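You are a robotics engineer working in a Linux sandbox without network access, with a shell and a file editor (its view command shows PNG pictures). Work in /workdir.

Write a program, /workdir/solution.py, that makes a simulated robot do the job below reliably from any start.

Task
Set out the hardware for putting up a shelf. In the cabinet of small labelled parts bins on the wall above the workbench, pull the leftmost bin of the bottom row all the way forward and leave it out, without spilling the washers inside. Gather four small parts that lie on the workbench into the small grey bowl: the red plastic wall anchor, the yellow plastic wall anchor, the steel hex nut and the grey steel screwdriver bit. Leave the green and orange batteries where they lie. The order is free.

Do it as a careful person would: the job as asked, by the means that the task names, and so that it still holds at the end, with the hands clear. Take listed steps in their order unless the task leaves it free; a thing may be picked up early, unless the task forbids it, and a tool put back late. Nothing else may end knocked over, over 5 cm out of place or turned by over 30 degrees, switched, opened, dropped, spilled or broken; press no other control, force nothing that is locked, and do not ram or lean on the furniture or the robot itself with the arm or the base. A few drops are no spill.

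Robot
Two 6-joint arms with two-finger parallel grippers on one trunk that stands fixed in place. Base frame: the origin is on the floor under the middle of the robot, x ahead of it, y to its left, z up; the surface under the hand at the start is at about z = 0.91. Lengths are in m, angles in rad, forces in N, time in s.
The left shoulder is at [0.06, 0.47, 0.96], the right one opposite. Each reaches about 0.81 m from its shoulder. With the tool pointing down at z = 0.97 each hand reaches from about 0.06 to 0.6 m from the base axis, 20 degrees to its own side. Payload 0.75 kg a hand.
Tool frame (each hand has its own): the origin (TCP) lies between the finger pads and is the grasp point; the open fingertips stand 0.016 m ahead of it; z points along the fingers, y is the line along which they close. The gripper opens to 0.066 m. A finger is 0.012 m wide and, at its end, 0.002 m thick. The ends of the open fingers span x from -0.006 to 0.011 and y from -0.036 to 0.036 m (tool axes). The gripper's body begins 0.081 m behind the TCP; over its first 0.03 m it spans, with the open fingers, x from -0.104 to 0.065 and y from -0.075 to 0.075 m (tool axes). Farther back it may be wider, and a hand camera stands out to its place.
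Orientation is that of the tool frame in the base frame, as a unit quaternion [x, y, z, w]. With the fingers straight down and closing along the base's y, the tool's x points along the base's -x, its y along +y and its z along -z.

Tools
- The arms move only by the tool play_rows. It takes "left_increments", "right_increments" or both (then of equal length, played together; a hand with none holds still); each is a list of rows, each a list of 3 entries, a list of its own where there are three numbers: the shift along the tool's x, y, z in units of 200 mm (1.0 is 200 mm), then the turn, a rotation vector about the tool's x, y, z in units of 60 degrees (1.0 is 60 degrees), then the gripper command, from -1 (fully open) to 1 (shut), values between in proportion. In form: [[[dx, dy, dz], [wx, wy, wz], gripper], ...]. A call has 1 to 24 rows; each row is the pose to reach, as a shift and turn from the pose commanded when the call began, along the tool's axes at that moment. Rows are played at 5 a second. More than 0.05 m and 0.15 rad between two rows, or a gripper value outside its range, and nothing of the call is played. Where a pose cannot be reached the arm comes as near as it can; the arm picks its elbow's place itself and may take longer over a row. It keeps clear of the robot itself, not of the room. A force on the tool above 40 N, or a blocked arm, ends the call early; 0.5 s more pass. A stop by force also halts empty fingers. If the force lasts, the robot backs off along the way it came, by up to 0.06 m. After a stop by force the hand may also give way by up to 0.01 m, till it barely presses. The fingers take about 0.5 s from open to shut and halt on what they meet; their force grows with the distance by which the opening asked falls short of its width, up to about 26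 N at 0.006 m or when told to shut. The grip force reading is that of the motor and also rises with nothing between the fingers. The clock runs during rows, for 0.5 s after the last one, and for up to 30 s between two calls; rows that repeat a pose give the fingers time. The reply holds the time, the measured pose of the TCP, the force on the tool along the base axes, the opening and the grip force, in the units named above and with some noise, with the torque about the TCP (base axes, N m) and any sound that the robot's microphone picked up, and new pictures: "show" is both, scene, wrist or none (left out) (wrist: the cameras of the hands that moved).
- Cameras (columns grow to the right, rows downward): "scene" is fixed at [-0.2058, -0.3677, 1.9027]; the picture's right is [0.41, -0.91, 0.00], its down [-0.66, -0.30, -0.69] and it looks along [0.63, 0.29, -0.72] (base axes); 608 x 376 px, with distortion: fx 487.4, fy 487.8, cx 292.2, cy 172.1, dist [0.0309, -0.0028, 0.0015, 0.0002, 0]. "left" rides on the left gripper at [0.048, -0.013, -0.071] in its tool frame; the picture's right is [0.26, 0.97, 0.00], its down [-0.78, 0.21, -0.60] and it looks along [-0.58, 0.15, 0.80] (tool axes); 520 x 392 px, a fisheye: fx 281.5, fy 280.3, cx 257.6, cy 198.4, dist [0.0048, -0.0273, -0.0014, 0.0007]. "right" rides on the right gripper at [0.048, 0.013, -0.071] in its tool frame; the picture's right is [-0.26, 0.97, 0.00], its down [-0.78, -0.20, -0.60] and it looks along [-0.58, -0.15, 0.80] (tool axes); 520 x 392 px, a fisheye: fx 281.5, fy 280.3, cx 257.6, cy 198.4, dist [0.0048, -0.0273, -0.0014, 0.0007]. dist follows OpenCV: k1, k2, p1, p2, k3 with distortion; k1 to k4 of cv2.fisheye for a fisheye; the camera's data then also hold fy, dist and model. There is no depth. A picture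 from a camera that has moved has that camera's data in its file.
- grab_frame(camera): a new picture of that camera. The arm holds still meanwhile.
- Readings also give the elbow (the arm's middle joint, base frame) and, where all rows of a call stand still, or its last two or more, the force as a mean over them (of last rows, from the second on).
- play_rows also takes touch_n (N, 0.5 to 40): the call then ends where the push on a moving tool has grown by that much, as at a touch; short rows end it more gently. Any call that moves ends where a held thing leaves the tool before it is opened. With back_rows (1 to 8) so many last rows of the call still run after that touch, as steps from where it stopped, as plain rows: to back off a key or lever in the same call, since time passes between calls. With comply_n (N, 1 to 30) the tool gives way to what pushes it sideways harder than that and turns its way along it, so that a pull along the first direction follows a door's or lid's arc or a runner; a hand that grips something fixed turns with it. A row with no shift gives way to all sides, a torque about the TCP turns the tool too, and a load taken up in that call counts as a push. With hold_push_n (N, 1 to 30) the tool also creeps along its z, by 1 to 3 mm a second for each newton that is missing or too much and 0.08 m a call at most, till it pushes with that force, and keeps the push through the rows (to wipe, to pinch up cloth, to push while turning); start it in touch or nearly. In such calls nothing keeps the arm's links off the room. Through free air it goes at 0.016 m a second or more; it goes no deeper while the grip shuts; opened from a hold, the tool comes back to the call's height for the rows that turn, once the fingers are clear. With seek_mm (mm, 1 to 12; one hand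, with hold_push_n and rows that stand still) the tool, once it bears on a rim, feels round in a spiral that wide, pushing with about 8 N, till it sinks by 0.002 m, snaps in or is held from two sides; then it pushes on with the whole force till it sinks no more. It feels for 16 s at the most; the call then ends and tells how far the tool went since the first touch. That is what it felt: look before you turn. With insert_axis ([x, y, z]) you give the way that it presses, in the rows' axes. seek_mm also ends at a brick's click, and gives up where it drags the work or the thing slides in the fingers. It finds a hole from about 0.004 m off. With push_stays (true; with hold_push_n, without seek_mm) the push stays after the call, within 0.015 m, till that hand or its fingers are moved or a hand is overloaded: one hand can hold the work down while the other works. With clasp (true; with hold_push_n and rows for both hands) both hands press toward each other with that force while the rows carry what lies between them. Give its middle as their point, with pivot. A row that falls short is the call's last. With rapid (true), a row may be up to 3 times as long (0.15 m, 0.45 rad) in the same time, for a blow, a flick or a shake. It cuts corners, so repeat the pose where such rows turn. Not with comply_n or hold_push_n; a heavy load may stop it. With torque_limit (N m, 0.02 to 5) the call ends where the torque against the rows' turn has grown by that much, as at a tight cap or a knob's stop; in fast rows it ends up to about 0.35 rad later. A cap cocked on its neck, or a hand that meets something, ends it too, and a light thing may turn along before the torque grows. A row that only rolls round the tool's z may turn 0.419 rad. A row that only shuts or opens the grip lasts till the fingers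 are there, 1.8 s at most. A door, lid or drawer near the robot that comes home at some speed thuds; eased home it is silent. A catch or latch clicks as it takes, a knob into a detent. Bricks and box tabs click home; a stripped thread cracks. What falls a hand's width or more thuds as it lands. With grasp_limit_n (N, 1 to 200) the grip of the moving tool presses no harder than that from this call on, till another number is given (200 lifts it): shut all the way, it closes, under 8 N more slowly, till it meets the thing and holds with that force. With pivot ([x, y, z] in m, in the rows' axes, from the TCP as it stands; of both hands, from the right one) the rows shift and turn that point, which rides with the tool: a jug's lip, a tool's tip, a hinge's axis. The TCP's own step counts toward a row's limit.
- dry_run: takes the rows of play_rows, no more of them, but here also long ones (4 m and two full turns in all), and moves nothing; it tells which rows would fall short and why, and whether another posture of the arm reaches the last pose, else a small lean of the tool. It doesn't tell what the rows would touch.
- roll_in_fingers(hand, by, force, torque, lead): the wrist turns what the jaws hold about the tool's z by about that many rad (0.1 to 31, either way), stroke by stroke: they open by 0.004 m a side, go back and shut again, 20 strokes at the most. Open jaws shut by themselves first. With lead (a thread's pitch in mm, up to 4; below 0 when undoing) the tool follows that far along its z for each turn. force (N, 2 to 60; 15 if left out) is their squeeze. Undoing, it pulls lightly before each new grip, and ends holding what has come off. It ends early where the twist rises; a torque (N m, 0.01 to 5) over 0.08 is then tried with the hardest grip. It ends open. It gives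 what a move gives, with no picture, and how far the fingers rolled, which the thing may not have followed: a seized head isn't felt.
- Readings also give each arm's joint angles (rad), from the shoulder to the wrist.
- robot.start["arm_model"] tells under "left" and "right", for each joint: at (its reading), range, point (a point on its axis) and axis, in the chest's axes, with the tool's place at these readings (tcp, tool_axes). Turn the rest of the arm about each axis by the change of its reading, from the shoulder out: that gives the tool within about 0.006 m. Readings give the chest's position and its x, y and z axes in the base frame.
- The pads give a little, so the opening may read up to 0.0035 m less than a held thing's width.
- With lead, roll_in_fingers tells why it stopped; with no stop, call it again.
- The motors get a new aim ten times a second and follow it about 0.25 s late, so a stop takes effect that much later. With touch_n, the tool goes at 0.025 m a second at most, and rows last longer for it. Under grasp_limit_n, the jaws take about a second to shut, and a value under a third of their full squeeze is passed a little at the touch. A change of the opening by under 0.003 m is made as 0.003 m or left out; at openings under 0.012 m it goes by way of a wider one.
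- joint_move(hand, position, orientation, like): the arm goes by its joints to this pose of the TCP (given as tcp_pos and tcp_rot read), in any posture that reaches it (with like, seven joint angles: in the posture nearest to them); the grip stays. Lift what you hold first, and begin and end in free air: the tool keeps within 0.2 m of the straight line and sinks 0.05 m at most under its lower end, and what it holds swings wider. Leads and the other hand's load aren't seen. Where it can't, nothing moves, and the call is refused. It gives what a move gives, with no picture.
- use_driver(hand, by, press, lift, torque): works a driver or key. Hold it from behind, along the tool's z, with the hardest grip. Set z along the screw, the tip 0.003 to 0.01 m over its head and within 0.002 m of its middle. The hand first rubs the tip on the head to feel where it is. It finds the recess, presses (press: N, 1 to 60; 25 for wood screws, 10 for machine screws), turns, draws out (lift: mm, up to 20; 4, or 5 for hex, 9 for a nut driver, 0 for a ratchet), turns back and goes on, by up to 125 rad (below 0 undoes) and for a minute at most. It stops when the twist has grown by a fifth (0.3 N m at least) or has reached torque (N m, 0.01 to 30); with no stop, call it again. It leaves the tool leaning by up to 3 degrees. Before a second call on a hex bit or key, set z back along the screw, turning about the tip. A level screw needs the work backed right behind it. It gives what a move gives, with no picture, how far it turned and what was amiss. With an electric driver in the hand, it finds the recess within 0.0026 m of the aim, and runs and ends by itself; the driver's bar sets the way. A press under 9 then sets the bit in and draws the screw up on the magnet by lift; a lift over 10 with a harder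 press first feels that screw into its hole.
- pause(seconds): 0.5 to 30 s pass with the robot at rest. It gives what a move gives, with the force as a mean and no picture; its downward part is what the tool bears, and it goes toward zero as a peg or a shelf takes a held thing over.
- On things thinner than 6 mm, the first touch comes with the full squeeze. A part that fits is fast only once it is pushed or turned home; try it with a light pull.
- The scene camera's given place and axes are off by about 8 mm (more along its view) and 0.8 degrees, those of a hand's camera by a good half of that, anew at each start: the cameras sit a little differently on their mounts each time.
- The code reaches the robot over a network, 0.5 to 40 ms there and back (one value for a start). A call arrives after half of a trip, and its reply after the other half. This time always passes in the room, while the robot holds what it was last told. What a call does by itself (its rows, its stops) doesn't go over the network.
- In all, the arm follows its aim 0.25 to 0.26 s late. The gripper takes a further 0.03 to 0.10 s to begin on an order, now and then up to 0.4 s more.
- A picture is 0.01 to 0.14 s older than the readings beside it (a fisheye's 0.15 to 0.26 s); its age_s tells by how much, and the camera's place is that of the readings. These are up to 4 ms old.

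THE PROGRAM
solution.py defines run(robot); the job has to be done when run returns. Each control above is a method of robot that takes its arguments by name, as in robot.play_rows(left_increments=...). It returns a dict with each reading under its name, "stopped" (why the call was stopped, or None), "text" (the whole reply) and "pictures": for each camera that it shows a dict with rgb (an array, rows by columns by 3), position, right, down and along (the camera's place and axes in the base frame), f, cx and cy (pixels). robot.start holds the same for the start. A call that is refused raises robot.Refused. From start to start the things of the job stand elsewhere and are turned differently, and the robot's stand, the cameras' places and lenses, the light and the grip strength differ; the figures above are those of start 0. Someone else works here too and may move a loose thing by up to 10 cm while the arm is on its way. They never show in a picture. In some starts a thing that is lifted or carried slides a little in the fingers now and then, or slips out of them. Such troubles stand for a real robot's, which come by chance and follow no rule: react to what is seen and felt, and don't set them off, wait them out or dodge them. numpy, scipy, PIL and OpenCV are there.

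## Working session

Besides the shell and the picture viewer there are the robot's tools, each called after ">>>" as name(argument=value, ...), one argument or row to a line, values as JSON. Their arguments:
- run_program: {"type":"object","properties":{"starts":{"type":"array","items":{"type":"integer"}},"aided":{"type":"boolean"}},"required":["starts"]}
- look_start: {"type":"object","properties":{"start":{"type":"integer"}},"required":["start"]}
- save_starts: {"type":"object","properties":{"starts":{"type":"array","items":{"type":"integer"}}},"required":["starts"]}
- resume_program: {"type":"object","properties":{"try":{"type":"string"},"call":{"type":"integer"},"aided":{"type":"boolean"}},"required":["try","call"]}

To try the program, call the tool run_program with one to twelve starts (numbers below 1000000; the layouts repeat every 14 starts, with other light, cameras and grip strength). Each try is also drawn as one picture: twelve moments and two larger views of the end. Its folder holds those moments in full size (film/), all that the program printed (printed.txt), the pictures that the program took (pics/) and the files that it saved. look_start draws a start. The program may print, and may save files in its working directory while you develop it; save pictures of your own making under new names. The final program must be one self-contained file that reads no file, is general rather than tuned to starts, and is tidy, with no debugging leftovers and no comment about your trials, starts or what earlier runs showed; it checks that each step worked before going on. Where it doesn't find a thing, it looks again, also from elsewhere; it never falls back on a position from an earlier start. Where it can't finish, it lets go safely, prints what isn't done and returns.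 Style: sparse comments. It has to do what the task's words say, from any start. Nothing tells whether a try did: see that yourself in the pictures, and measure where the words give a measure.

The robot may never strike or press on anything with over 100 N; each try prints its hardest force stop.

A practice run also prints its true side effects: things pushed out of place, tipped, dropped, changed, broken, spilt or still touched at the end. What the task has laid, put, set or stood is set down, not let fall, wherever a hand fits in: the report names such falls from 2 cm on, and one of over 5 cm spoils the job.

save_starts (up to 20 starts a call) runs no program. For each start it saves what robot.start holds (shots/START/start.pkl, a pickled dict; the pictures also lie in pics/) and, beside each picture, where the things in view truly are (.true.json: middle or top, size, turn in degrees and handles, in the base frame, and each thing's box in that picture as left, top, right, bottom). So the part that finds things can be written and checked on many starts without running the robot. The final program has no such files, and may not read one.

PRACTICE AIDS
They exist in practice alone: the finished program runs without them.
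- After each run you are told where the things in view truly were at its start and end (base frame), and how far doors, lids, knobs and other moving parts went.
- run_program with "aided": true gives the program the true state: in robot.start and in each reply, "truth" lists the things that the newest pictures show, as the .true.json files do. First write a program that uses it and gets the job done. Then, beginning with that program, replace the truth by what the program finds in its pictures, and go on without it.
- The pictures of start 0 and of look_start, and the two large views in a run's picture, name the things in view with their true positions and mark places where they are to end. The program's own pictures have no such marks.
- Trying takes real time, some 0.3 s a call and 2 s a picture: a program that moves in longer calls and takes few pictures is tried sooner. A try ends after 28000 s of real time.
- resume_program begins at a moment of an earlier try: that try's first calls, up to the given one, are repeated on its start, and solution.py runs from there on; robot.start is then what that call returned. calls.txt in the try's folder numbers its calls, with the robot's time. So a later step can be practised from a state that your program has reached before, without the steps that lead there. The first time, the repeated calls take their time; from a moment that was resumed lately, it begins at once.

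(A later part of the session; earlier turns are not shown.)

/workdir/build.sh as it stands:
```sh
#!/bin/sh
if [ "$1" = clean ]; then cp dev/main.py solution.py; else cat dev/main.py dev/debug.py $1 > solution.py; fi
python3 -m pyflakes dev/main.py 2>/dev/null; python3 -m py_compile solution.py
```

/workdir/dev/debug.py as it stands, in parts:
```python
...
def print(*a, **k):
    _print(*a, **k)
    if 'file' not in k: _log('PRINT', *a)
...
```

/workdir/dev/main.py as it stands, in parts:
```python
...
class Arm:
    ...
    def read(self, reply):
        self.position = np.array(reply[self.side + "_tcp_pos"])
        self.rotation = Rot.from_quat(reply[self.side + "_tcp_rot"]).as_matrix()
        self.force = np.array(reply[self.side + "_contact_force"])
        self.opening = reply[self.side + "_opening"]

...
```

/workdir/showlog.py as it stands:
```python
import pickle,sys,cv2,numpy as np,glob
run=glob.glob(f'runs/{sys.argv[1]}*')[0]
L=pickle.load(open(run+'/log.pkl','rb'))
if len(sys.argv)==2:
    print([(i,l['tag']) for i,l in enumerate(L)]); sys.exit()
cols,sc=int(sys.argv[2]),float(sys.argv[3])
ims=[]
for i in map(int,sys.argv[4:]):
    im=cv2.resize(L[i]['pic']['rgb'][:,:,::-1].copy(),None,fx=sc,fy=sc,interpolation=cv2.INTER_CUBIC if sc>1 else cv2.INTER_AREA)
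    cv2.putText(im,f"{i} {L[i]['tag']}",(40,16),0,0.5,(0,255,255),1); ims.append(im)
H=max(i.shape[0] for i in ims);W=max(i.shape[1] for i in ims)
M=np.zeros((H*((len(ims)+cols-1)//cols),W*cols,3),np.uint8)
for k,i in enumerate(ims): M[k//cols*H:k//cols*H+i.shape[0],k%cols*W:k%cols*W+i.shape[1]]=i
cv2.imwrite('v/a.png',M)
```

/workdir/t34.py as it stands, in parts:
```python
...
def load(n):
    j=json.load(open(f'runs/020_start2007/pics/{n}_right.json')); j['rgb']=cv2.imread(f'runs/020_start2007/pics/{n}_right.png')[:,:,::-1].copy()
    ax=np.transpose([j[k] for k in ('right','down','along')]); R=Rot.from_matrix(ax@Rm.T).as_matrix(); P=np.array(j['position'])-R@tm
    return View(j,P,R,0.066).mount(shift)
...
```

```bash
cd /workdir && ./build.sh clean && cmp solution.py dev/main.py && python3 summ.py 030; echo; grep -n -B6 -A6 "STOP" runs/030_start2008/log.txt | cut -c1-260; echo; grep -E " (draw|grip<take_tab|take_tab)" runs/030_start2015/log.txt | cut -c1-200
```

```text
== 030_start2008
 | 35 r hex 0.92 z927 L4 d355 op20.5 put z937 L1 | 66 r scr 0.99 z927 L3 d440 op5.1 put z942 L1 | 102 r red 0.91 z931 L18 d566 op12.8
   108 grip<pick [403.7, 4.1, 935.9]  STOP stopped in row 1 (right hand): the force on the tool passed its limit at 40 N (the readings are from aft
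 | 108 r red 0.91 z936 L19 d565 op0.0
   PRINT red anchor: the grasp missed
 | 132 r red 0.85 z928 L14 d565 op12.6 | 140 r red 0.85 z935 L14 d565 op0.0
   PRINT red anchor: the grasp missed
 | 166 l red 0.83 z927 L13 d558 op6.4 SET [333.8, 19.8, 930.3] | 200 r red 0.75 z927 L5 d557 op6.6 put z944 L1 | 238 l yel 0.85 z926 L2 d511 op6.7 SET [332.8, 15.8, 925.7] | 272 r yel 0.94 z928 L3 d564 op7.4 put z948 L1 | tab [750.7, -576.5, 1147.3] L75 op27.4 drawn 90.6 F38
== 030_start2013
 | 38 r hex 0.91 z926 L1 d491 op20.9 put z939 L7 | 71 r scr 0.93 z924 L3 d405 op5.2 put z942 L5 | 103 l red 0.94 z925 L3 d453 op7.0 put z942 L5 | 135 l yel 0.89 z927 L2 d442 op7.5 put z946 L11 | tab [745.4, -461.6, 1157.9] L75 op27.3 drawn 91.1 F30
== 030_start2015
 | 35 r hex 0.92 z927 L3 d381 op20.7 put z938 L2 | 67 r scr 0.89 z928 L3 d430 op5.1 put z941 L2 | 99 r red 0.96 z929 L7 d559 op6.6 put z943 L2 | 134 l yel 0.88 z927 L2 d415 op6.6 SET [332.4, -1.2, 928.1] | 171 r yel 0.85 z925 L3 d560 op7.2 put z948 L1 | tab [747.6, -578.0, 1147.9] L75 op27.3 drawn 89.9 F33

174-102 r grip<pick t126 [403.5   3.4 931.4] e [ 0.2 -1.1  4.7] L [-1  0 -1] lean 18 d566 F [-1  0  1] 0.0128 
175-103 r lower<pick t127 [403.8   3.9 931.6] e [0.3 0.5 2. ] L [-1  0 -1] lean 18 d566 F [-6  0  0] 0.0128 
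176-104 r lower<pick t128 [404.2   3.8 929.1] e [ 0.6  0.3 -0.7] L [-1  0 -1] lean 18 d565 F [13  1  5] 0.0128 
177-105 r lower<pick t129 [404.4   3.5 927.7] e [ 0.7 -0.   0.4] L [ 1  0 -1] lean 18 d565 F [14 -1  7] 0.0128 
178-106 r lower<pick t129 [404.4   3.7 927.6] e [0.6 0.3 1.7] L [ 1  0 -1] lean 18 d565 F [20 -1 12] 0.013 
179-107 r lower<pick t130 [404.3   3.5 927.7] e [0.5 0.1 1.8] L [ 1  0 -1] lean 18 d565 F [9 0 2] 0.0128 
180:108 r grip<pick t131 [403.7   4.1 935.9] e [-0.1  0.7 10. ] L [0 0 0] lean 19 d565 F [-6  1 -1] 0.0 STOP stopped in row 1 (right hand): the force on the tool passed its limit at 40 N (the readings are from after the stop); the commanded pose is now the me
181-109 r grip<pick t133 [403.7   3.3 935.8] e [-0.1 -0.1  9.9] L [0 0 0] lean 19 d565 F [-1 -1  0] 0.025 
182-PRINT red anchor: the grasp missed
183-110 r rise<recover t135 [ 404.4    3.8 1009.3] e [ 0.7  0.5 -5.7] L [-1  1  1] lean 21 d566 F [ 0  1 -8] 0.025 
184-111 r look_down_at<hover t138 [ 375.8  -28.2 1050.4] e [ 0.1 -1.1  0.4] L [ 1  1 -1] lean 16 d564 F [15  0 -2] 0.0659 
185-112 PIC 24 look_down_at<hover 
186-    fit_edges [ 0.36   -0.1181  0.059 ] hit 14.5 of 14.5

210 r take_tab<try_from t284 [ 658.  -567.7 1148.1] e [ 1.2  0.9 -5.8] L [ 1 -1  1] lean 74 d482 F [-14   0  -3] 0.066 
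211 PIC 47 take_tab<try_from 
212 r take_tab<try_from t287 [ 712.7 -571.9 1151. ] e [1.9 0.1 0.6] L [ 1 -1  1] lean 75 d529 F [-18   1  -4] 0.066 
213 PIC 48 take_tab<try_from 
214 r take_tab<try_from t289 [ 727.7 -578.5 1149.2] e [-1.1 -0.   0.7] L [-1 -1  1] lean 75 d543 F [-19   2  -4] 0.0501 
215 r take_tab<try_from t290 [ 740.3 -578.2 1147.8] e [ 1.5  0.3 -0.7] L [ 1 -1  1] lean 75 d553 F [-21   2  -5] 0.0501 
216 r take_tab<try_from t291 [ 744.4 -577.9 1148.9] e [-0.4  0.6  0.4] L [ 1 -1  1] lean 75 d558 F [-22   2  -4] 0.0501 
217 r take_tab<try_from t292 [ 747.5 -578.8 1147.5] e [-1.3 -0.3 -1. ] L [ 1 -1  1] lean 75 d560 F [-13   0  -1] 0.0501 
218 r grip<take_tab t293 [ 747.6 -578.  1147.9] e [-1.2  0.5 -0.6] L [ 1 -1  1] lean 75 d560 F [-22   1   2] 0.0273 
219 r draw<try_from t294 [ 745.6 -578.2 1147.9] e [-0.5 -0.2  0. ] L [-1  1 -1] lean 75 d559 F [27 -1  3] 0.0276 
220 r draw<try_from t295 [ 744.7 -578.  1147.8] e [ 0.6  0.2 -0.1] L [-1  1 -1] lean 75 d558 F [26  0  4] 0.0276 
221 r draw<try_from t296 [ 742.7 -578.  1147.8] e [-0.5  0.   0. ] L [-1  1 -1] lean 75 d556 F [26 -2  3] 0.0276 
222 r draw<try_from t297 [ 731.8 -577.8 1147.9] e [1.1 0.2 0.1] L [-1  1 -1] lean 75 d547 F [24  0  4] 0.0276 
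223 r draw<try_from t298 [ 718.6 -577.8 1148.2] e [-1.2  0.   0.3] L [-1  1 -1] lean 75 d535 F [23 -1  5] 0.0276 
224 r draw<try_from t300 [ 706.5 -577.6 1148.6] e [-0.1  0.2  0.4] L [-1  1 -1] lean 75 d524 F [22  0  4] 0.0276 
225 r draw<try_from t301 [ 694.9 -577.4 1148.6] e [0.4 0.2 0. ] L [-1  1 -1] lean 75 d514 F [20  0  4] 0.0276 
226 r draw<try_from t302 [ 682.6 -577.4 1149.3] e [-0.3  0.   0.7] L [-1  1 -1] lean 75 d504 F [19  0  3] 0.0276 
227 r draw<try_from t304 [ 670.7 -577.4 1149.3] e [0.1 0.  0. ] L [-1  1 -1] lean 75 d494 F [19 -1  4] 0.0276 
228 r draw<try_from t304 [ 668.7 -577.3 1149.3] e [-0.5  0.1  0. ] L [-1  1 -1] lean 75 d492 F [18  1  4] 0.0276 
229 r draw<try_from t305 [ 667.1 -577.2 1149.3] e [-0.1  0.1  0. ] L [-1  1 -1] lean 75 d491 F [19 -1  4] 0.0276 
230 r draw<try_from t306 [ 665.8 -577.3 1149.4] e [ 0.2 -0.1  0.1] L [-1  1 -1] lean 75 d490 F [19  0  5] 0.0276 
231 r draw<try_from t307 [ 664.5 -577.4 1149.5] e [ 0.2 -0.1  0.1] L [-1  1 -1] lean 75 d489 F [18  0  3] 0.0276 
232 r draw<try_from t307 [ 663.5 -577.4 1149.6] e [0.5 0.  0.1] L [-1  1 -1] lean 75 d488 F [19 -1  4] 0.0276 
233 r draw<try_from t308 [ 661.7 -577.2 1149.5] e [-0.3  0.2 -0.1] L [-1  1 -1] lean 75 d486 F [19 -1  4] 0.0276 
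234 r draw<try_from t309 [ 660.1 -577.5 1149.4] e [-0.1 -0.3 -0.1] L [-1  1 -1] lean 75 d485 F [18 -1  4] 0.0276 
235 r draw<try_from t310 [ 658.7 -577.2 1149.6] e [0.1 0.3 0.2] L [-1  1 -1] lean 75 d484 F [20  0  4] 0.0276 
236 r draw<try_from t310 [ 658.1 -577.3 1149.7] e [ 0.9 -0.1  0.1] L [-1  1 -1] lean 75 d483 F [24  0  5] 0.0276 
237 r draw<try_from t311 [ 657.7 -577.3 1149.9] e [1.1 0.  0.2] L [-1  1 -1] lean 75 d482 F [33 -1  7] 0.0276 
```

```bash
cd /workdir && sed -n 150,250p runs/030_start2008/log.txt | grep -v fit_edges | cut -c1-170; python3 showlog.py 030_start2008 | tr ')' '\n' | sed -n 20,34p | tr '\n' ' '; grep -n "^23[4-9]" runs/029_start2015/calls.txt
```

```text
    find_bowl 0.42 [ 359.8 -117.8]
    find_parts red anchor 0.87 [399.    5.6] -15
83 r pick<fetch t110 [ 397.9    3.8 1010. ] e [-1.2 -0.1 -4.2] L [ 1 -1 -1] lean 21 d563 F [ 5 -1  6] 0.0248 
84 r pick<fetch t112 [399.3   5.9 980.3] e [0.2 2.  1.1] L [ 1 -1  1] lean 18 d582 F [-28  -1  -5] 0.0248 
85 PIC 21 sight<pick 
    find_parts red anchor 0.94 [402.7   6. ] -16
86 r pick<fetch t114 [402.5   3.5 951.3] e [-0.4 -0.9 -1.9] L [-1 -1 -1] lean 17 d575 F [7 1 6] 0.0248 
87 PIC 22 sight<pick 
    find_parts red anchor 0.95 [403.3   6.1] -16
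88 r pick<fetch t116 [403.1   3.9 945.3] e [-0.3 -0.5  2.1] L [-1  0 -1] lean 17 d573 F [17  0  4] 0.0248 
89 r pick<fetch t117 [404.4   5.4 942.9] e [1.  1.  5.7] L [-1  0 -1] lean 18 d572 F [13  0  5] 0.0248 
90 r lower<pick t118 [403.9   3.8 935.5] e [ 0.2 -0.9 -5.6] L [-1  0 -1] lean 18 d570 F [19 -1  5] 0.0248 
91 r lower<pick t118 [403.3   3.8 932.8] e [-0.3 -0.4 -0.9] L [ 1  0 -1] lean 17 d569 F [20  0  5] 0.0248 
92 r lower<pick t119 [403.5   4.2 932.8] e [ 0.1 -0.   1.8] L [ 1  0 -1] lean 18 d568 F [14 -1  4] 0.0248 
93 r lower<pick t120 [404.    5.2 932.9] e [0.6 0.8 1.9] L [ 1  0 -1] lean 18 d569 F [14 -1  5] 0.0248 
94 r lower<pick t120 [403.5   4.8 930.2] e [-0.1  0.1 -0.9] L [ 1  0 -1] lean 18 d568 F [17 -2  6] 0.0248 
95 r lower<pick t121 [403.    4.7 928.4] e [-0.4  0.2  0. ] L [ 1  0 -1] lean 18 d567 F [23  0 10] 0.025 
96 r lower<pick t122 [402.9   4.5 928.4] e [-0.4 -0.   1.8] L [-1  0 -1] lean 18 d566 F [24  1 10] 0.0248 
97 r lower<pick t122 [402.9   4.6 928.5] e [-0.4  0.2  1.9] L [-1  0 -1] lean 18 d565 F [17  1 10] 0.025 
98 r lower<pick t123 [403.    4.7 928.5] e [-0.3  0.2  1.8] L [-1  0 -1] lean 18 d565 F [12  2  9] 0.0251 
99 r lower<pick t124 [403.1   4.8 928.4] e [-0.2  0.3  1.7] L [-1  0 -1] lean 18 d565 F [18  2 13] 0.0253 
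100 r lower<pick t125 [403.1   3.5 931.2] e [-0.2 -1.   4.5] L [-1  0 -1] lean 18 d566 F [-19   0  -7] 0.0248 
101 PIC 23 sight<pick 
    find_parts red anchor 0.91 [404.3   5.9] -16
102 r grip<pick t126 [403.5   3.4 931.4] e [ 0.2 -1.1  4.7] L [-1  0 -1] lean 18 d566 F [-1  0  1] 0.0128 
103 r lower<pick t127 [403.8   3.9 931.6] e [0.3 0.5 2. ] L [-1  0 -1] lean 18 d566 F [-6  0  0] 0.0128 
104 r lower<pick t128 [404.2   3.8 929.1] e [ 0.6  0.3 -0.7] L [-1  0 -1] lean 18 d565 F [13  1  5] 0.0128 
105 r lower<pick t129 [404.4   3.5 927.7] e [ 0.7 -0.   0.4] L [ 1  0 -1] lean 18 d565 F [14 -1  7] 0.0128 
106 r lower<pick t129 [404.4   3.7 927.6] e [0.6 0.3 1.7] L [ 1  0 -1] lean 18 d565 F [20 -1 12] 0.013 
107 r lower<pick t130 [404.3   3.5 927.7] e [0.5 0.1 1.8] L [ 1  0 -1] lean 18 d565 F [9 0 2] 0.0128 
108 r grip<pick t131 [403.7   4.1 935.9] e [-0.1  0.7 10. ] L [0 0 0] lean 19 d565 F [-6  1 -1] 0.0 STOP stopped in row 1 (right hand): the force on the tool passed its l
109 r grip<pick t133 [403.7   3.3 935.8] e [-0.1 -0.1  9.9] L [0 0 0] lean 19 d565 F [-1 -1  0] 0.025 
PRINT red anchor: the grasp missed
110 r rise<recover t135 [ 404.4    3.8 1009.3] e [ 0.7  0.5 -5.7] L [-1  1  1] lean 21 d566 F [ 0  1 -8] 0.025 
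111 r look_down_at<hover t138 [ 375.8  -28.2 1050.4] e [ 0.1 -1.1  0.4] L [ 1  1 -1] lean 16 d564 F [15  0 -2] 0.0659 
112 PIC 24 look_down_at<hover 
    find_bowl 0.40 [ 360.  -118.1]
    find_parts red anchor 0.92 [401.3   8.4] -17
113 r pick<fetch t143 [ 403.     6.  1013.2] e [ 0.3  0.6 -1.1] L [ 1 -1  1] lean 22 d566 F [-24  -1  -4] 0.0246 
114 r pick<fetch t144 [401.6   5.8 978.4] e [-1.1  0.4 -0.9] L [ 1 -1  1] lean 15 d578 F [-27  -1  -6] 0.0246 
115 PIC 25 sight<pick 
    find_parts red anchor 0.96 [404.3  10.3] -18
116 r pick<fetch t146 [405.    6.6 952.7] e [-0.7 -0.7 -0.6] L [-1 -1 -1] lean 14 d575 F [2 0 5] 0.0246 
117 PIC 26 sight<pick 
    find_parts red anchor 0.95 [405.1   9.9] -18
118 r pick<fetch t148 [406.1   7.8 939.9] e [-0.4  0.9 -3.4] L [-1  0 -1] lean 14 d571 F [21  1  4] 0.0246 
119 r pick<fetch t149 [405.8   7.  936. ] e [-0.7  0.1 -1.3] L [-1  0 -1] lean 14 d569 F [23  1  5] 0.0246 
120 r lower<pick t150 [406.6   6.4 935.8] e [ 0.3 -0.6  1.6] L [-1  0 -1] lean 14 d569 F [17  1  3] 0.0246 
121 r lower<pick t150 [407.4   7.  936. ] e [0.9 0.2 2. ] L [ 1  0 -1] lean 14 d569 F [14 -1  3] 0.0246 
122 r lower<pick t151 [407.4   7.2 935.2] e [0.6 0.2 1. ] L [ 1  0 -1] lean 14 d569 F [18  0  5] 0.0246 
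123 r lower<pick t152 [407.1   6.8 933.4] e [ 0.3 -0.2  0. ] L [ 1  0 -1] lean 14 d568 F [-4 -1 -3] 0.0246 
124 r lower<pick t153 [407.    6.8 933.4] e [ 0.3 -0.1  1.8] L [ 1  0 -1] lean 14 d568 F [10 -1  2] 0.0246 
125 r lower<pick t153 [406.2   6.4 930. ] e [-0.4 -0.5 -1.6] L [ 1  0 -1] lean 14 d567 F [17  0  6] 0.0246 
126 r lower<pick t154 [406.3   6.9 929. ] e [-0.1  0.1  0.8] L [ 1  0 -1] lean 14 d567 F [16  0  6] 0.0246 
127 r lower<pick t155 [406.4   7.1 928.9] e [-0.   0.2  1.7] L [ 1  0 -1] lean 14 d567 F [20  0  9] 0.0248 
128 r lower<pick t155 [406.3   7.  928.9] e [-0.2  0.   1.8] L [ 1  0 -1] lean 15 d566 F [22  0 10] 0.0248 
129 r lower<pick t156 [406.3   7.  928.9] e [-0.1  0.   1.8] L [ 1  0 -1] lean 15 d566 F [20  0 12] 0.0248 
130 r lower<pick t157 [405.1   4.9 929.2] e [-1.3 -2.1  2.1] L [ 1  0 -1] lean 14 d565 F [-13   0  -7] 0.0246 
131 PIC 27 sight<pick 
    find_parts red anchor 0.85 [405.6   9.7] -18
132 r grip<pick t159 [404.8   5.6 928.5] e [-1.6 -1.4  1.4] L [ 1  0 -1] lean 14 d565 F [-6  0 -5] 0.0126 
133 r lower<pick t159 [404.8   5.7 928.7] e [0.  0.1 2. ] L [ 1  0 -1] lean 14 d565 F [-9  0 -5] 0.0126 
134 r lower<pick t160 [404.9   5.8 928.9] e [0.1 0.2 2. ] L [ 1  0 -1] lean 14 d565 F [ 0 -1  0] 0.0126 
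135 r lower<pick t161 [405.6   6.3 928.9] e [0.8 0.6 1.8] L [ 1  0 -1] lean 14 d565 F [7 0 2] 0.0126 
136 r lower<pick t162 [405.5   6.8 927.9] e [0.5 1.  0.8] L [ 1  0 -1] lean 15 d564 F [21  0 10] 0.0126 
137 r lower<pick t162 [405.4   6.5 927.9] e [0.4 0.5 1.8] L [ 1  0 -1] lean 15 d563 F [22  0 10] 0.0125 
138 r lower<pick t163 [405.3   6.3 927.9] e [0.3 0.4 1.8] L [ 1  0 -1] lean 15 d562 F [2 0 2] 0.0122 
139 r lower<pick t164 [403.6   3.6 930.9] e [-1.4 -2.3  4.8] L [ 1  0 -1] lean 14 d564 F [-15  -1  -6] 0.0126 
140 r grip<pick t165 [403.7   4.7 934.9] e [-1.3 -1.2  8.8] L [ 1  0 -1] lean 14 d565 F [-12  -1  -4] 0.0 
141 r grip<pick t167 [403.5   4.2 934.8] e [-1.5 -1.7  8.7] L [ 1  0 -1] lean 14 d565 F [ 1 -1  0] 0.025 
PRINT red anchor: the grasp missed
142 r rise<recover t169 [ 404.9    4.8 1013.8] e [ 1.4  0.6 -1.2] L [-1  1  1] lean 21 d568 F [ 1  1 -7] 0.025 
143 r rise<park t171 [ 405.2    3.4 1049. ] e [ 0.3 -1.4 -1. ] L [-1  1 -1] lean 26 d568 F [25  1  2] 0.025 
144 r park<take_turn t175 [ 297.5 -468.  1157.3] e [-3.1  1.8 -0.9] L [-1  1  1] lean 2 d462 F [-1  0 -8] 0.025 
145 l handover_spot<fetch t179 [ 332.4   25.1 1066.7] e [  2.4   5.1 -13.3] L [-1 -1  1] lean 13 d564 F [-26   1  -7] 0.0659 
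146 PIC 28 handover_spot<fetch 
    find_bowl 0.69 [362.5 -96.8]
147 l look_down_at<hover t182 [ 377.4   32.3 1049.9] e [-3.1 -4.2 -0.1] L [ 1 -1  1] lean 14 d569 F [-27   0  -6] 0.0659 
148 PIC 29 look_down_at<hover 
    find_bowl 0.49 [364.7 -95. ]
    find_parts red anchor 0.89 [408.1  25.6] -17
149 l pick<fetch t185 [ 409.2   24.  1011.8] e [-0.3 -1.1 -0.8] L [ 1 -1 -1] lean 16 d566 F [-1  0  4] 0.0246 
150 l pick<fetch t187 [410.   23.9 978. ] e [ 0.5 -1.2  0.4] L [-1 -1  1] lean 12 d576 F [-31   1  -6] 0.0246 
151 PIC 30 sight<pick 
    find_parts red anchor 0.93 [408.7  23.1] -16
152 l pick<fetch t189 [409.8  23.4 950.6] e [-0.2  0.8 -1. ] L [-1 -1 -1] lean 12 d568 F [9 0 8] 0.0246 
153 PIC 31 sight<pick 
    find_parts red anchor 0.90 [408.9  22. ] -16
154 l pick<fetch t191 [410.2  22.2 939.9] e [-0.   0.8 -1.7] L [-1  0 -1] lean 12 d564 F [23  1  6] 0.0246 
155 l pick<fetch t191 [410.5  22.1 937.6] e [0.3 0.7 2. ] L [-1  0 -1] lean 12 d563 F [22 -1  5] 0.0246 
156 l lower<pick t192 [410.7  21.7 936.7] e [0.4 0.1 0.9] L [-1  0 -1] lean 12 d563 F [20  0  6] 0.0246 
157 l lower<pick t193 [409.8  21.1 935. ] e [-0.6 -0.4  0.1] L [-1  0 -1] lean 12 d562 F [18  0  6] 0.0246 
158 l lower<pick t194 [409.7  20.6 934.9] e [-0.4 -0.7  1.7] L [ 1  0 -1] lean 12 d562 F [11 -1  5] 0.0246 
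159 l lower<pick t194 [411.1  21.  934.9] e [ 1.  -0.2  1.8] L [ 1  0 -1] lean 12 d562 F [14  0  6] 0.0246 
, (19, 'put_in_bowl<fetch' , (20, 'look_down_at<hover' , (21, 'sight<pick' , (22, 'sight<pick' , (23, 'sight<pick' , (24, 'look_down_at<hover' , (25, 'sight<pick' , (26, 'sight<pick' , (27, 'sight<pick' , (28, 'handover_spot<fetch' , (29, 'look_down_at<hover' , (30, 'sight<pick' , (31, 'sight<pick' , (32, 'sight<pick' , (33, 'look_down_at<hover' 234:234 310.6 s play_rows
235:235 311.4 s play_rows
236:236 312.1 s play_rows
237:237 312.8 s play_rows
238:238 313.8 s play_rows
239:239 315.1 s play_rows
```

```bash
cd /workdir && cat > solution.py <<'EOF'
def run(robot):
    print("stopped:", robot.start["stopped"])
    print(robot.start["right_tcp_pos"], robot.start["right_contact_force"], robot.start["right_opening"])
EOF
```

```text
(no output)
```

>>> resume_program(
  try="029_start2015",
  call=238,
)

```text
start 2015: the program ran to its end; ended at 314 s after 0 calls; force stops 1, the hardest at 40 N; side effects: organizer grommets is still touched; picture: runs/031_start2015/film.png
truly, at the start (base frame, m): grommets drawer middle [0.826, -0.574, 1.146], slid to 0.0 (shut 0.0, open 0.09); wall anchor middle [0.372, -0.007, 0.914], turned -94.0 degrees; small bowl middle [0.376, -0.16, 0.937], turned 167.0 degrees; wall anchor middle [0.353, 0.219, 0.914], turned -55.0 degrees; hex nut middle [0.357, -0.287, 0.914], turned 117.0 degrees; driver bit middle [0.411, -0.269, 0.914], turned 138.0 degrees; dehydrator dial middle [0.528, 0.48, 1.12], turned to 0.0 degrees (shut 0.0, open 120.0); left bracket screw head middle [0.38, -0.75, 0.97], turned to 0.0 degrees (shut 0.0, open 360.0); AA battery middle [0.508, -0.331, 0.917], turned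 -16.0 degrees; AA battery middle [0.471, -0.28, 0.917], turned -66.0 degrees; top drying tray middle [0.642, 0.58, 1.029], slid to 0.0 (shut 0.0, open 0.2); empty can middle [0.635, -0.52, 0.975], turned -110.0 degrees; AA battery middle [0.519, -0.241, 0.917], turned 147.0 degrees; middle drying tray middle [0.642, 0.58, 0.967], slid to 0.0 (shut 0.0, open 0.2); empty can middle [0.635, -0.61, 0.975], turned 30.0 degrees; food dehydrator middle [0.685, 0.58, 1.01], turned -90.0 degrees
truly, at the end (base frame, m): grommets drawer middle [0.736, -0.574, 1.146], slid to 0.09 (shut 0.0, open 0.09); wall anchor middle [0.376, -0.161, 0.924], turned 46.0 degrees; small bowl middle [0.376, -0.16, 0.937], turned 167.0 degrees; wall anchor middle [0.366, -0.147, 0.921], turned 131.0 degrees; hex nut middle [0.385, -0.173, 0.921], turned 138.0 degrees; driver bit middle [0.371, -0.158, 0.92], turned 136.0 degrees; bumpers drawer middle [0.826, -0.574, 1.209], slid to 0.0 (shut 0.0, open 0.09); empty can middle [0.635, -0.61, 0.975], turned 30.0 degrees; empty can middle [0.635, -0.52, 0.975], turned -110.0 degrees; spacers drawer middle [0.826, -0.652, 1.146], slid to 0.0 (shut 0.0, open 0.09); empty can middle [0.725, -0.61, 0.975], turned -40.0 degrees; empty can middle [0.725, -0.52, 0.975], turned -180.0 degrees; caps drawer middle [0.826, -0.652, 1.209], slid to 0.0 (shut 0.0, open 0.09); recycling crate middle [0.68, -0.61, 0.97], turned -90.0 degrees; washers drawer middle [0.826, -0.574, 1.271], slid to 0.0 (shut 0.0, open 0.09); nuts drawer middle [0.826, -0.652, 1.271], slid to 0.0 (shut 0.0, open 0.09)
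truly, parts that move: grommets drawer slides from 0 (shut) to 90 (open) mm: 0 at the start, 0 to 90 on the way, 90 at the end; dehydrator dial turns from 0 (shut) to 120 (open) degrees: 0 at the start, 0 to 0 on the way, 0 at the end; left bracket screw head turns from 0 (shut) to 360 (open) degrees: 0 at the start, 0 to 0 on the way, 0 at the end; top drying tray slides from 0 (shut) to 200 (open) mm: 0 at the start, 0 to 0 on the way, 0 at the end; middle drying tray slides from 0 (shut) to 200 (open) mm: 0 at the start, 0 to 0 on the way, 0 at the end; test key slides from 0 (shut) to 2 (open) mm: -0 at the start, -0 to -0 on the way, -0 at the end; workbench top drawer slides from 0 (shut) to 420 (open) mm: 0 at the start, 0 to 0 on the way, 0 at the end; bumpers drawer slides from 0 (shut) to 90 (open) mm: 0 at the start, 0 to 0 on the way, 0 at the end
stopped: stopped in row 1 (right hand): the force on the tool passed its limit at 40 N (the readings are from after the stop); the commanded pose is now the measured one
[0.6596, -0.5772, 1.15] [1.0, 2.1, -0.1] 0.0273
```

```bash
cd /workdir && ./build.sh clean && cmp solution.py dev/main.py && echo restored
```

```text
restored
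```

```bash
cd /workdir && python3 showlog.py 030_start2008 3 0.85 22 23 24 26 27 32; python3 - <<'EOF'
import pickle, numpy as np
L=pickle.load(open('/workdir/runs/030_start2008/log.pkl','rb'))
np.set_printoptions(precision=3,suppress=True)
for i in (22,23,26,27,31,32):
    p,R,o=L[i]['pose']; print(i,L[i]['cam'],p,'y-axis',R[:,1],'z',R[:,2],o)
EOF
```

```text
22 right [0.403 0.004 0.951] y-axis [0.234 0.966 0.112] z [ 0.292  0.041 -0.955] 0.0248
23 right [0.403 0.004 0.931] y-axis [0.235 0.963 0.13 ] z [ 0.302  0.054 -0.952] 0.0248
26 right [0.405 0.007 0.953] y-axis [0.276 0.943 0.186] z [ 0.193  0.136 -0.972] 0.0246
27 right [0.405 0.005 0.929] y-axis [0.276 0.942 0.193] z [ 0.198  0.141 -0.97 ] 0.0246
31 left [0.41  0.023 0.951] y-axis [0.287 0.958 0.016] z [ 0.197 -0.043 -0.979] 0.0246
32 left [0.41  0.022 0.927] y-axis [0.284 0.959 0.006] z [ 0.215 -0.057 -0.975] 0.0246
```

View /workdir/v/a.png

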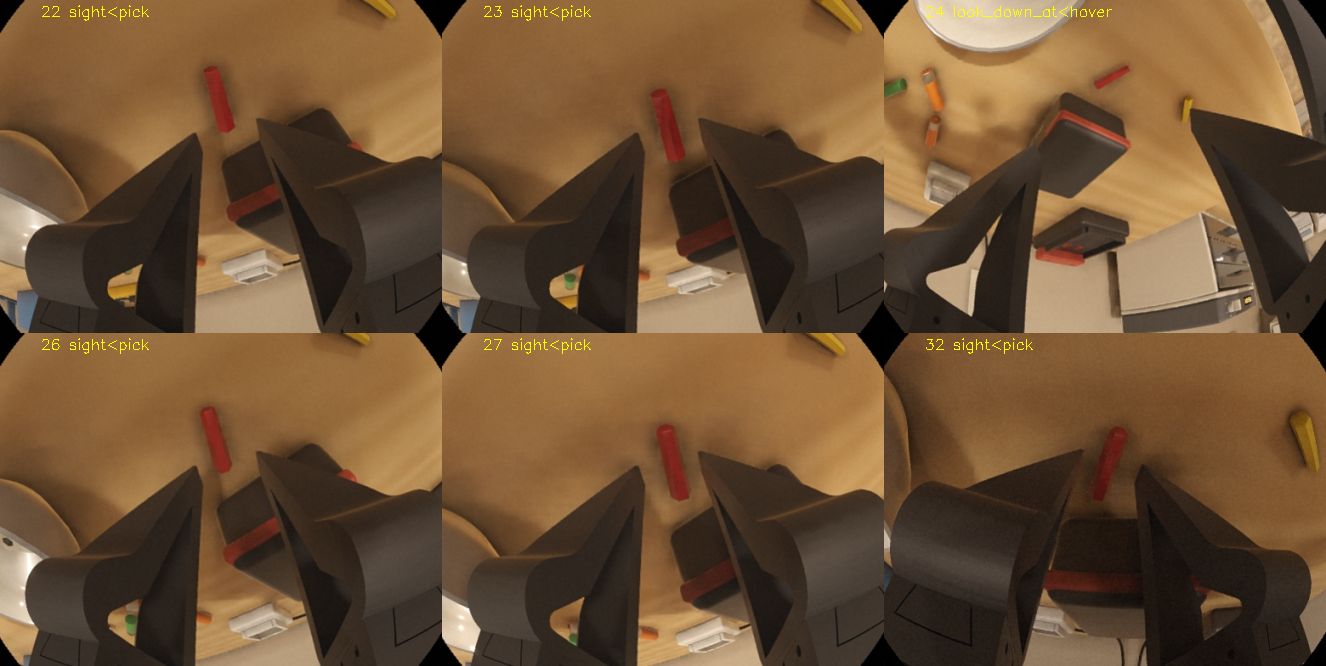

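```bash
cd /workdir && cat > tilt.py <<'EOF'
import glob,re,pickle,numpy as np
rows=[]
for d in sorted(glob.glob('runs/0*')):
    try: T=open(d+'/log.txt').read().split('\n'); L=pickle.load(open(d+'/log.pkl','rb'))
    except Exception: continue
    if int(d[5:8])<14: continue
    pic=None;name='';pre=False;zprev=0;zmin=9999
    for l in T:
        m=re.match(r'\d+ PIC (\d+) (\S+)',l)
        if m:
            pic=int(m[1]) if m[2].startswith('sight') else None; continue
        m=re.match(r'\s+find_parts (\w+ \w+)',l)
        if m: name=m[1]; continue
        m=re.match(r'(\d+) (\w) (\S+) t(\d+) \[(.*?)\] e .*? lean (\d+) d(\d+) F \[(.*?)\] (\S+)(.*)',l)
        if not m: continue
        z=float(m[5].split()[2]); op=float(m[9])
        if m[3].startswith('lower<pick'): zmin=min(zmin,z)
        if m[3]=='grip<pick' and pic is not None:
            if 0.0115<op<0.0145 and 'hex' not in name and not pre: pre=True
            else:
                try: R=L[pic]['pose'][1]
                except Exception: continue
                rows.append((d[5:],m[1],m[2],name[:3],abs(R[2,1]),int(m[6]),op*1000,zprev-zmin,z-zprev,pre,'STOP' in m[10])); pic=None;pre=False;zmin=9999
        zprev=z
for k in ('hex','scr','anc'):
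    for lo,hi in ((0,.05),(.05,.1),(.1,.15),(.15,.25),(.25,1)):
        s=[r for r in rows if (r[3]==k or k=='anc' and r[3] in('red','yel')) and lo<=r[4]<hi]
        if s: print(k,lo,hi,'n',len(s),'miss',sum(r[6]<3 for r in s))
for r in rows:
    if r[6]<3 or (r[4]>.1 and r[3]!='hex'): print('%s %s %s %s tilt %.2f lean %d op %.1f above %.1f rise %.1f pre %s stop %s'%r)
EOF
python3 tilt.py
```

```text
hex 0 0.05 n 71 miss 6
hex 0.05 0.1 n 2 miss 0
hex 0.1 0.15 n 2 miss 1
hex 0.25 1 n 1 miss 1
scr 0 0.05 n 107 miss 55
scr 0.05 0.1 n 11 miss 1
scr 0.1 0.15 n 1 miss 0
scr 0.15 0.25 n 1 miss 0
anc 0 0.05 n 96 miss 2
anc 0.05 0.1 n 35 miss 0
anc 0.1 0.15 n 7 miss 4
anc 0.15 0.25 n 18 miss 9
anc 0.25 1 n 38 miss 36
014_start132 194 r red tilt 0.13 lean 10 op 0.0 above 2.7 rise 3.1 pre False stop False
014_start132 212 r red tilt 0.12 lean 10 op 0.0 above 2.8 rise 4.0 pre False stop False
014_start132 233 r red tilt 0.12 lean 9 op 7.5 above 0.1 rise 0.4 pre False stop False
014_start139 35 r hex tilt 0.01 lean 4 op 0.0 above 2.1 rise 0.1 pre False stop False
015_start1004 65 r scr tilt 0.01 lean 3 op 0.0 above 0.1 rise 5.6 pre False stop False
015_start132 101 r red tilt 0.18 lean 17 op 6.0 above 0.0 rise -0.6 pre False stop False
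016_start1004 135 l yel tilt 0.53 lean 43 op 0.0 above 14.8 rise 0.9 pre False stop False
016_start1004 176 l yel tilt 0.38 lean 44 op 0.0 above 0.0 rise -1.0 pre False stop False
016_start1004 216 l yel tilt 0.47 lean 43 op 0.0 above 0.1 rise -2.5 pre False stop False
016_start1004 257 l yel tilt 0.43 lean 43 op 0.0 above 0.0 rise -1.2 pre False stop False
016_start1004 346 l yel tilt 0.41 lean 43 op 0.0 above 0.1 rise -3.0 pre False stop False
016_start1004 384 l yel tilt 0.45 lean 44 op 0.0 above 0.0 rise -1.8 pre False stop False
016_start1004 424 l yel tilt 0.46 lean 43 op 0.0 above 0.0 rise -1.8 pre False stop False
016_start1004 464 l yel tilt 0.43 lean 43 op 0.0 above 0.0 rise -2.0 pre False stop False
016_start1004 503 l yel tilt 0.42 lean 44 op 0.0 above 0.0 rise -2.5 pre False stop False
016_start1004 564 l yel tilt 0.42 lean 44 op 0.0 above 0.2 rise -2.3 pre False stop False
016_start1004 602 l yel tilt 0.42 lean 44 op 0.0 above 0.0 rise -0.7 pre False stop False
016_start1004 642 l yel tilt 0.46 lean 44 op 0.0 above 0.1 rise -1.2 pre False stop False
016_start1004 683 l yel tilt 0.39 lean 44 op 0.0 above 0.0 rise -2.1 pre False stop False
016_start1004 723 l yel tilt 0.46 lean 44 op 0.0 above 0.0 rise -3.1 pre False stop False
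016_start1004 785 l yel tilt 0.45 lean 44 op 0.0 above 0.0 rise -1.4 pre False stop False
016_start1004 825 l yel tilt 0.42 lean 44 op 0.0 above 0.2 rise -1.0 pre False stop False
016_start1004 866 l yel tilt 0.46 lean 44 op 0.0 above 0.0 rise -1.4 pre False stop False
016_start1004 908 l yel tilt 0.42 lean 44 op 0.0 above 0.0 rise -1.7 pre False stop False
016_start1004 949 l yel tilt 0.38 lean 45 op 0.0 above 0.0 rise -1.9 pre False stop False
016_start1004 1009 l yel tilt 0.44 lean 43 op 0.0 above 0.2 rise -1.6 pre False stop False
016_start1004 1050 l yel tilt 0.43 lean 43 op 0.0 above 0.0 rise -2.3 pre False stop False
016_start1004 1091 l yel tilt 0.45 lean 44 op 0.0 above 0.1 rise -2.3 pre False stop False
016_start1004 1132 l yel tilt 0.41 lean 44 op 0.0 above 0.1 rise -1.7 pre False stop False
016_start1004 1172 l yel tilt 0.42 lean 44 op 0.0 above 0.0 rise -3.1 pre False stop False
016_start1004 1231 l yel tilt 0.46 lean 43 op 0.0 above 0.0 rise -1.5 pre False stop False
016_start1004 1271 l yel tilt 0.41 lean 44 op 0.0 above 0.3 rise -1.7 pre False stop False
016_start1004 1311 l yel tilt 0.47 lean 43 op 0.0 above 0.1 rise -0.2 pre False stop False
016_start1004 1351 l yel tilt 0.48 lean 44 op 0.0 above 0.0 rise -2.6 pre False stop False
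016_start1004 1392 l yel tilt 0.49 lean 44 op 0.0 above 0.0 rise -1.3 pre False stop False
016_start1004 1451 l yel tilt 0.48 lean 44 op 0.0 above 0.0 rise -2.6 pre False stop False
016_start1004 1493 l yel tilt 0.49 lean 45 op 0.0 above 0.0 rise -1.9 pre False stop False
016_start1004 1533 l yel tilt 0.50 lean 43 op 0.0 above 0.1 rise -1.6 pre False stop False
016_start1004 1572 l yel tilt 0.48 lean 44 op 0.0 above 0.0 rise -2.0 pre False stop False
016_start1004 1612 l yel tilt 0.48 lean 44 op 0.0 above 0.0 rise -1.5 pre False stop False
016_start1010 203 l yel tilt 0.17 lean 54 op 0.0 above 6.1 rise 0.8 pre False stop False
016_start1010 245 l yel tilt 0.14 lean 53 op 0.0 above 1.5 rise 0.4 pre False stop False
016_start1010 350 l yel tilt 0.16 lean 48 op 0.0 above 0.9 rise -1.1 pre False stop False
016_start1010 394 l yel tilt 0.00 lean 2 op 0.0 above 79.4 rise 0.5 pre False stop False
016_start1010 422 l yel tilt 0.18 lean 51 op 0.0 above 0.2 rise 0.2 pre False stop False
016_start1010 492 l yel tilt 0.21 lean 59 op 0.0 above 6.5 rise -0.3 pre False stop False
016_start1010 558 l yel tilt 0.17 lean 39 op 0.0 above 2.8 rise 0.9 pre False stop False
016_start1010 680 l yel tilt 0.17 lean 51 op 0.0 above 0.2 rise -0.3 pre False stop False
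016_start1010 700 l yel tilt 0.36 lean 27 op 5.9 above 0.0 rise -1.3 pre False stop False
016_start1012 68 r hex tilt 0.10 lean 34 op 0.0 above 0.5 rise -0.7 pre False stop False
016_start1012 192 l red tilt 0.21 lean 23 op 6.7 above 0.0 rise -0.5 pre False stop False
017_start1004 139 r hex tilt 0.00 lean 1 op 0.0 above 0.0 rise -0.3 pre False stop False
017_start1004 242 l red tilt 0.16 lean 14 op 0.0 above 0.0 rise 3.7 pre False stop False
017_start1004 265 l red tilt 0.16 lean 14 op 7.2 above 0.0 rise -1.0 pre False stop False
017_start1004 311 l red tilt 0.17 lean 20 op 0.0 above 0.0 rise 3.6 pre False stop False
017_start1004 332 l red tilt 0.15 lean 11 op 6.0 above 0.0 rise 2.0 pre False stop True
017_start1004 364 l red tilt 0.27 lean 20 op 0.0 above 0.0 rise 0.8 pre False stop False
017_start1004 471 r hex tilt 0.01 lean 2 op 0.0 above 0.0 rise -1.0 pre False stop False
017_start1004 517 l red tilt 0.34 lean 21 op 0.0 above 0.0 rise 2.1 pre False stop False
017_start1004 538 l red tilt 0.27 lean 17 op 6.4 above 0.0 rise 0.0 pre False stop False
017_start1004 592 r hex tilt 0.02 lean 3 op 0.0 above 0.0 rise 0.6 pre False stop False
017_start1010 171 l red tilt 0.11 lean 6 op 7.4 above 0.1 rise -0.2 pre False stop False
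019_start1011 133 l red tilt 0.24 lean 16 op 6.1 above 0.0 rise 2.0 pre True stop False
019_start1011 197 l yel tilt 0.03 lean 10 op 0.0 above 2.4 rise 5.3 pre False stop False
019_start1013 202 l red tilt 0.16 lean 18 op 7.4 above 0.2 rise 0.1 pre True stop False
024_start13 60 r hex tilt 0.74 lean 51 op 0.0 above 75.9 rise 0.3 pre False stop False
024_start6 311 r red tilt 0.17 lean 16 op 7.0 above 0.1 rise 0.3 pre True stop False
024_start6 540 l scr tilt 0.04 lean 13 op 0.0 above 0.0 rise 0.9 pre False stop False
024_start6 563 l scr tilt 0.02 lean 4 op 0.0 above 0.1 rise -0.5 pre False stop False
024_start6 599 l scr tilt 0.04 lean 12 op 0.0 above 0.0 rise 0.9 pre False stop False
024_start6 621 l scr tilt 0.01 lean 3 op 0.0 above 0.0 rise -0.2 pre False stop False
024_start6 677 l scr tilt 0.03 lean 8 op 0.0 above 0.0 rise 0.8 pre False stop False
024_start6 710 l scr tilt 0.02 lean 9 op 0.0 above 0.0 rise 0.6 pre False stop False
024_start6 788 l scr tilt 0.03 lean 5 op 0.0 above 16.3 rise 1.8 pre False stop False
024_start6 811 l scr tilt 0.02 lean 5 op 0.0 above 0.0 rise 0.3 pre False stop False
024_start6 846 l scr tilt 0.04 lean 11 op 0.0 above 0.0 rise 0.6 pre False stop False
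024_start6 895 l scr tilt 0.05 lean 11 op 0.0 above 0.1 rise 0.8 pre False stop False
024_start6 941 l scr tilt 0.03 lean 7 op 0.0 above 16.7 rise 2.1 pre False stop False
024_start6 962 l scr tilt 0.02 lean 6 op 0.0 above 0.1 rise 0.2 pre False stop False
024_start6 1010 l scr tilt 0.00 lean 5 op 0.0 above 0.2 rise 0.4 pre False stop False
024_start6 1036 l scr tilt 0.00 lean 8 op 0.0 above 0.1 rise 0.3 pre False stop False
024_start6 1084 l scr tilt 0.01 lean 5 op 0.0 above 0.1 rise 0.2 pre False stop False
024_start6 1106 l scr tilt 0.00 lean 10 op 0.0 above 0.1 rise 0.2 pre False stop False
024_start6 1149 l scr tilt 0.01 lean 2 op 0.0 above 0.1 rise 0.5 pre False stop False
024_start6 1184 l scr tilt 0.03 lean 8 op 0.0 above 0.0 rise 0.8 pre False stop False
024_start6 1220 l scr tilt 0.03 lean 7 op 0.0 above 0.2 rise 0.0 pre False stop False
024_start6 1241 l scr tilt 0.02 lean 6 op 0.0 above 0.0 rise 0.4 pre False stop False
024_start6 1263 l scr tilt 0.01 lean 4 op 0.0 above 0.0 rise 0.5 pre False stop False
024_start6 1298 l scr tilt 0.02 lean 7 op 0.0 above 0.0 rise 0.8 pre False stop False
024_start6 1322 l scr tilt 0.00 lean 18 op 0.0 above 0.3 rise -0.1 pre False stop False
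024_start6 1375 l scr tilt 0.04 lean 15 op 0.0 above 15.6 rise 1.8 pre False stop False
024_start6 1413 l scr tilt 0.05 lean 12 op 0.0 above 0.0 rise 0.4 pre False stop False
024_start6 1467 l scr tilt 0.02 lean 8 op 0.0 above 0.1 rise 0.5 pre False stop False
024_start6 1500 l scr tilt 0.02 lean 7 op 0.0 above 0.0 rise 0.6 pre False stop False
024_start6 1534 l scr tilt 0.04 lean 11 op 0.0 above 0.1 rise 0.7 pre False stop False
024_start6 1568 l scr tilt 0.04 lean 10 op 0.0 above 0.1 rise 0.8 pre False stop False
024_start6 1603 l scr tilt 0.03 lean 10 op 0.0 above 0.0 rise 0.8 pre False stop False
024_start6 1638 l scr tilt 0.04 lean 11 op 0.0 above 0.0 rise 0.8 pre False stop False
024_start6 1661 l scr tilt 0.01 lean 1 op 0.0 above 0.1 rise 0.2 pre False stop False
024_start6 1707 l scr tilt 0.05 lean 14 op 0.0 above 0.0 rise 1.0 pre False stop False
024_start6 1743 l scr tilt 0.03 lean 8 op 0.0 above 0.1 rise 0.6 pre False stop False
024_start6 1765 l scr tilt 0.01 lean 3 op 0.0 above 0.0 rise 0.2 pre False stop False
024_start6 1807 l scr tilt 0.01 lean 2 op 0.0 above 0.0 rise 0.7 pre False stop False
024_start6 1842 l scr tilt 0.03 lean 10 op 0.0 above 0.0 rise 1.0 pre False stop False
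024_start6 1877 l scr tilt 0.03 lean 10 op 0.0 above 0.0 rise 0.6 pre False stop False
024_start6 1924 l scr tilt 0.07 lean 17 op 0.0 above 0.0 rise 1.3 pre False stop False
024_start6 1958 l scr tilt 0.04 lean 11 op 0.0 above 0.0 rise 0.9 pre False stop False
024_start6 2005 l scr tilt 0.03 lean 11 op 0.0 above 0.1 rise 0.6 pre False stop False
024_start6 2054 l scr tilt 0.05 lean 14 op 0.0 above 0.1 rise 0.5 pre False stop False
024_start6 2087 l scr tilt 0.02 lean 7 op 0.0 above 0.0 rise 0.5 pre False stop False
024_start6 2122 l scr tilt 0.03 lean 9 op 0.0 above 0.1 rise 0.8 pre False stop False
024_start6 2143 l scr tilt 0.01 lean 2 op 0.0 above 0.0 rise 0.2 pre False stop False
024_start6 2210 l scr tilt 0.03 lean 11 op 0.0 above 0.0 rise 1.0 pre False stop False
024_start6 2232 l scr tilt 0.01 lean 3 op 0.0 above 0.0 rise 0.2 pre False stop False
024_start6 2266 l scr tilt 0.04 lean 8 op 0.0 above 0.0 rise 0.8 pre False stop False
024_start6 2310 l scr tilt 0.05 lean 14 op 0.0 above 0.0 rise 0.9 pre False stop False
024_start6 2345 l scr tilt 0.03 lean 9 op 0.0 above 0.1 rise 0.6 pre False stop False
024_start6 2366 l scr tilt 0.01 lean 3 op 0.0 above 0.0 rise -0.6 pre False stop False
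024_start6 2390 l scr tilt 0.02 lean 8 op 0.0 above 0.0 rise 0.9 pre False stop False
024_start6 2440 l scr tilt 0.01 lean 7 op 0.0 above 0.4 rise 0.4 pre False stop False
024_start6 2474 l scr tilt 0.00 lean 7 op 0.0 above 0.1 rise 0.1 pre False stop False
024_start6 2524 l scr tilt 0.02 lean 5 op 0.0 above 0.1 rise 0.1 pre False stop False
025_start6 281 r red tilt 0.16 lean 16 op 7.7 above 0.0 rise -0.3 pre True stop False
025_start9 206 r scr tilt 0.16 lean 9 op 5.7 above 0.1 rise 0.6 pre True stop False
025_start9 527 l hex tilt 0.03 lean 25 op 0.0 above 0.1 rise 0.2 pre False stop False
025_start9 631 r red tilt 0.21 lean 12 op 7.0 above 0.4 rise 4.6 pre True stop False
026_start1009 57 r hex tilt 0.04 lean 3 op 0.0 above 0.0 rise 0.2 pre False stop False
026_start1009 286 l yel tilt 0.10 lean 7 op 7.6 above 0.0 rise -0.3 pre True stop False
027_start1007 137 r scr tilt 0.13 lean 8 op 5.7 above 0.1 rise -0.1 pre True stop False
030_start2008 108 r red tilt 0.13 lean 19 op 0.0 above 0.1 rise 8.2 pre True stop True
030_start2008 140 r red tilt 0.19 lean 14 op 0.0 above 3.0 rise 4.0 pre True stop False
```

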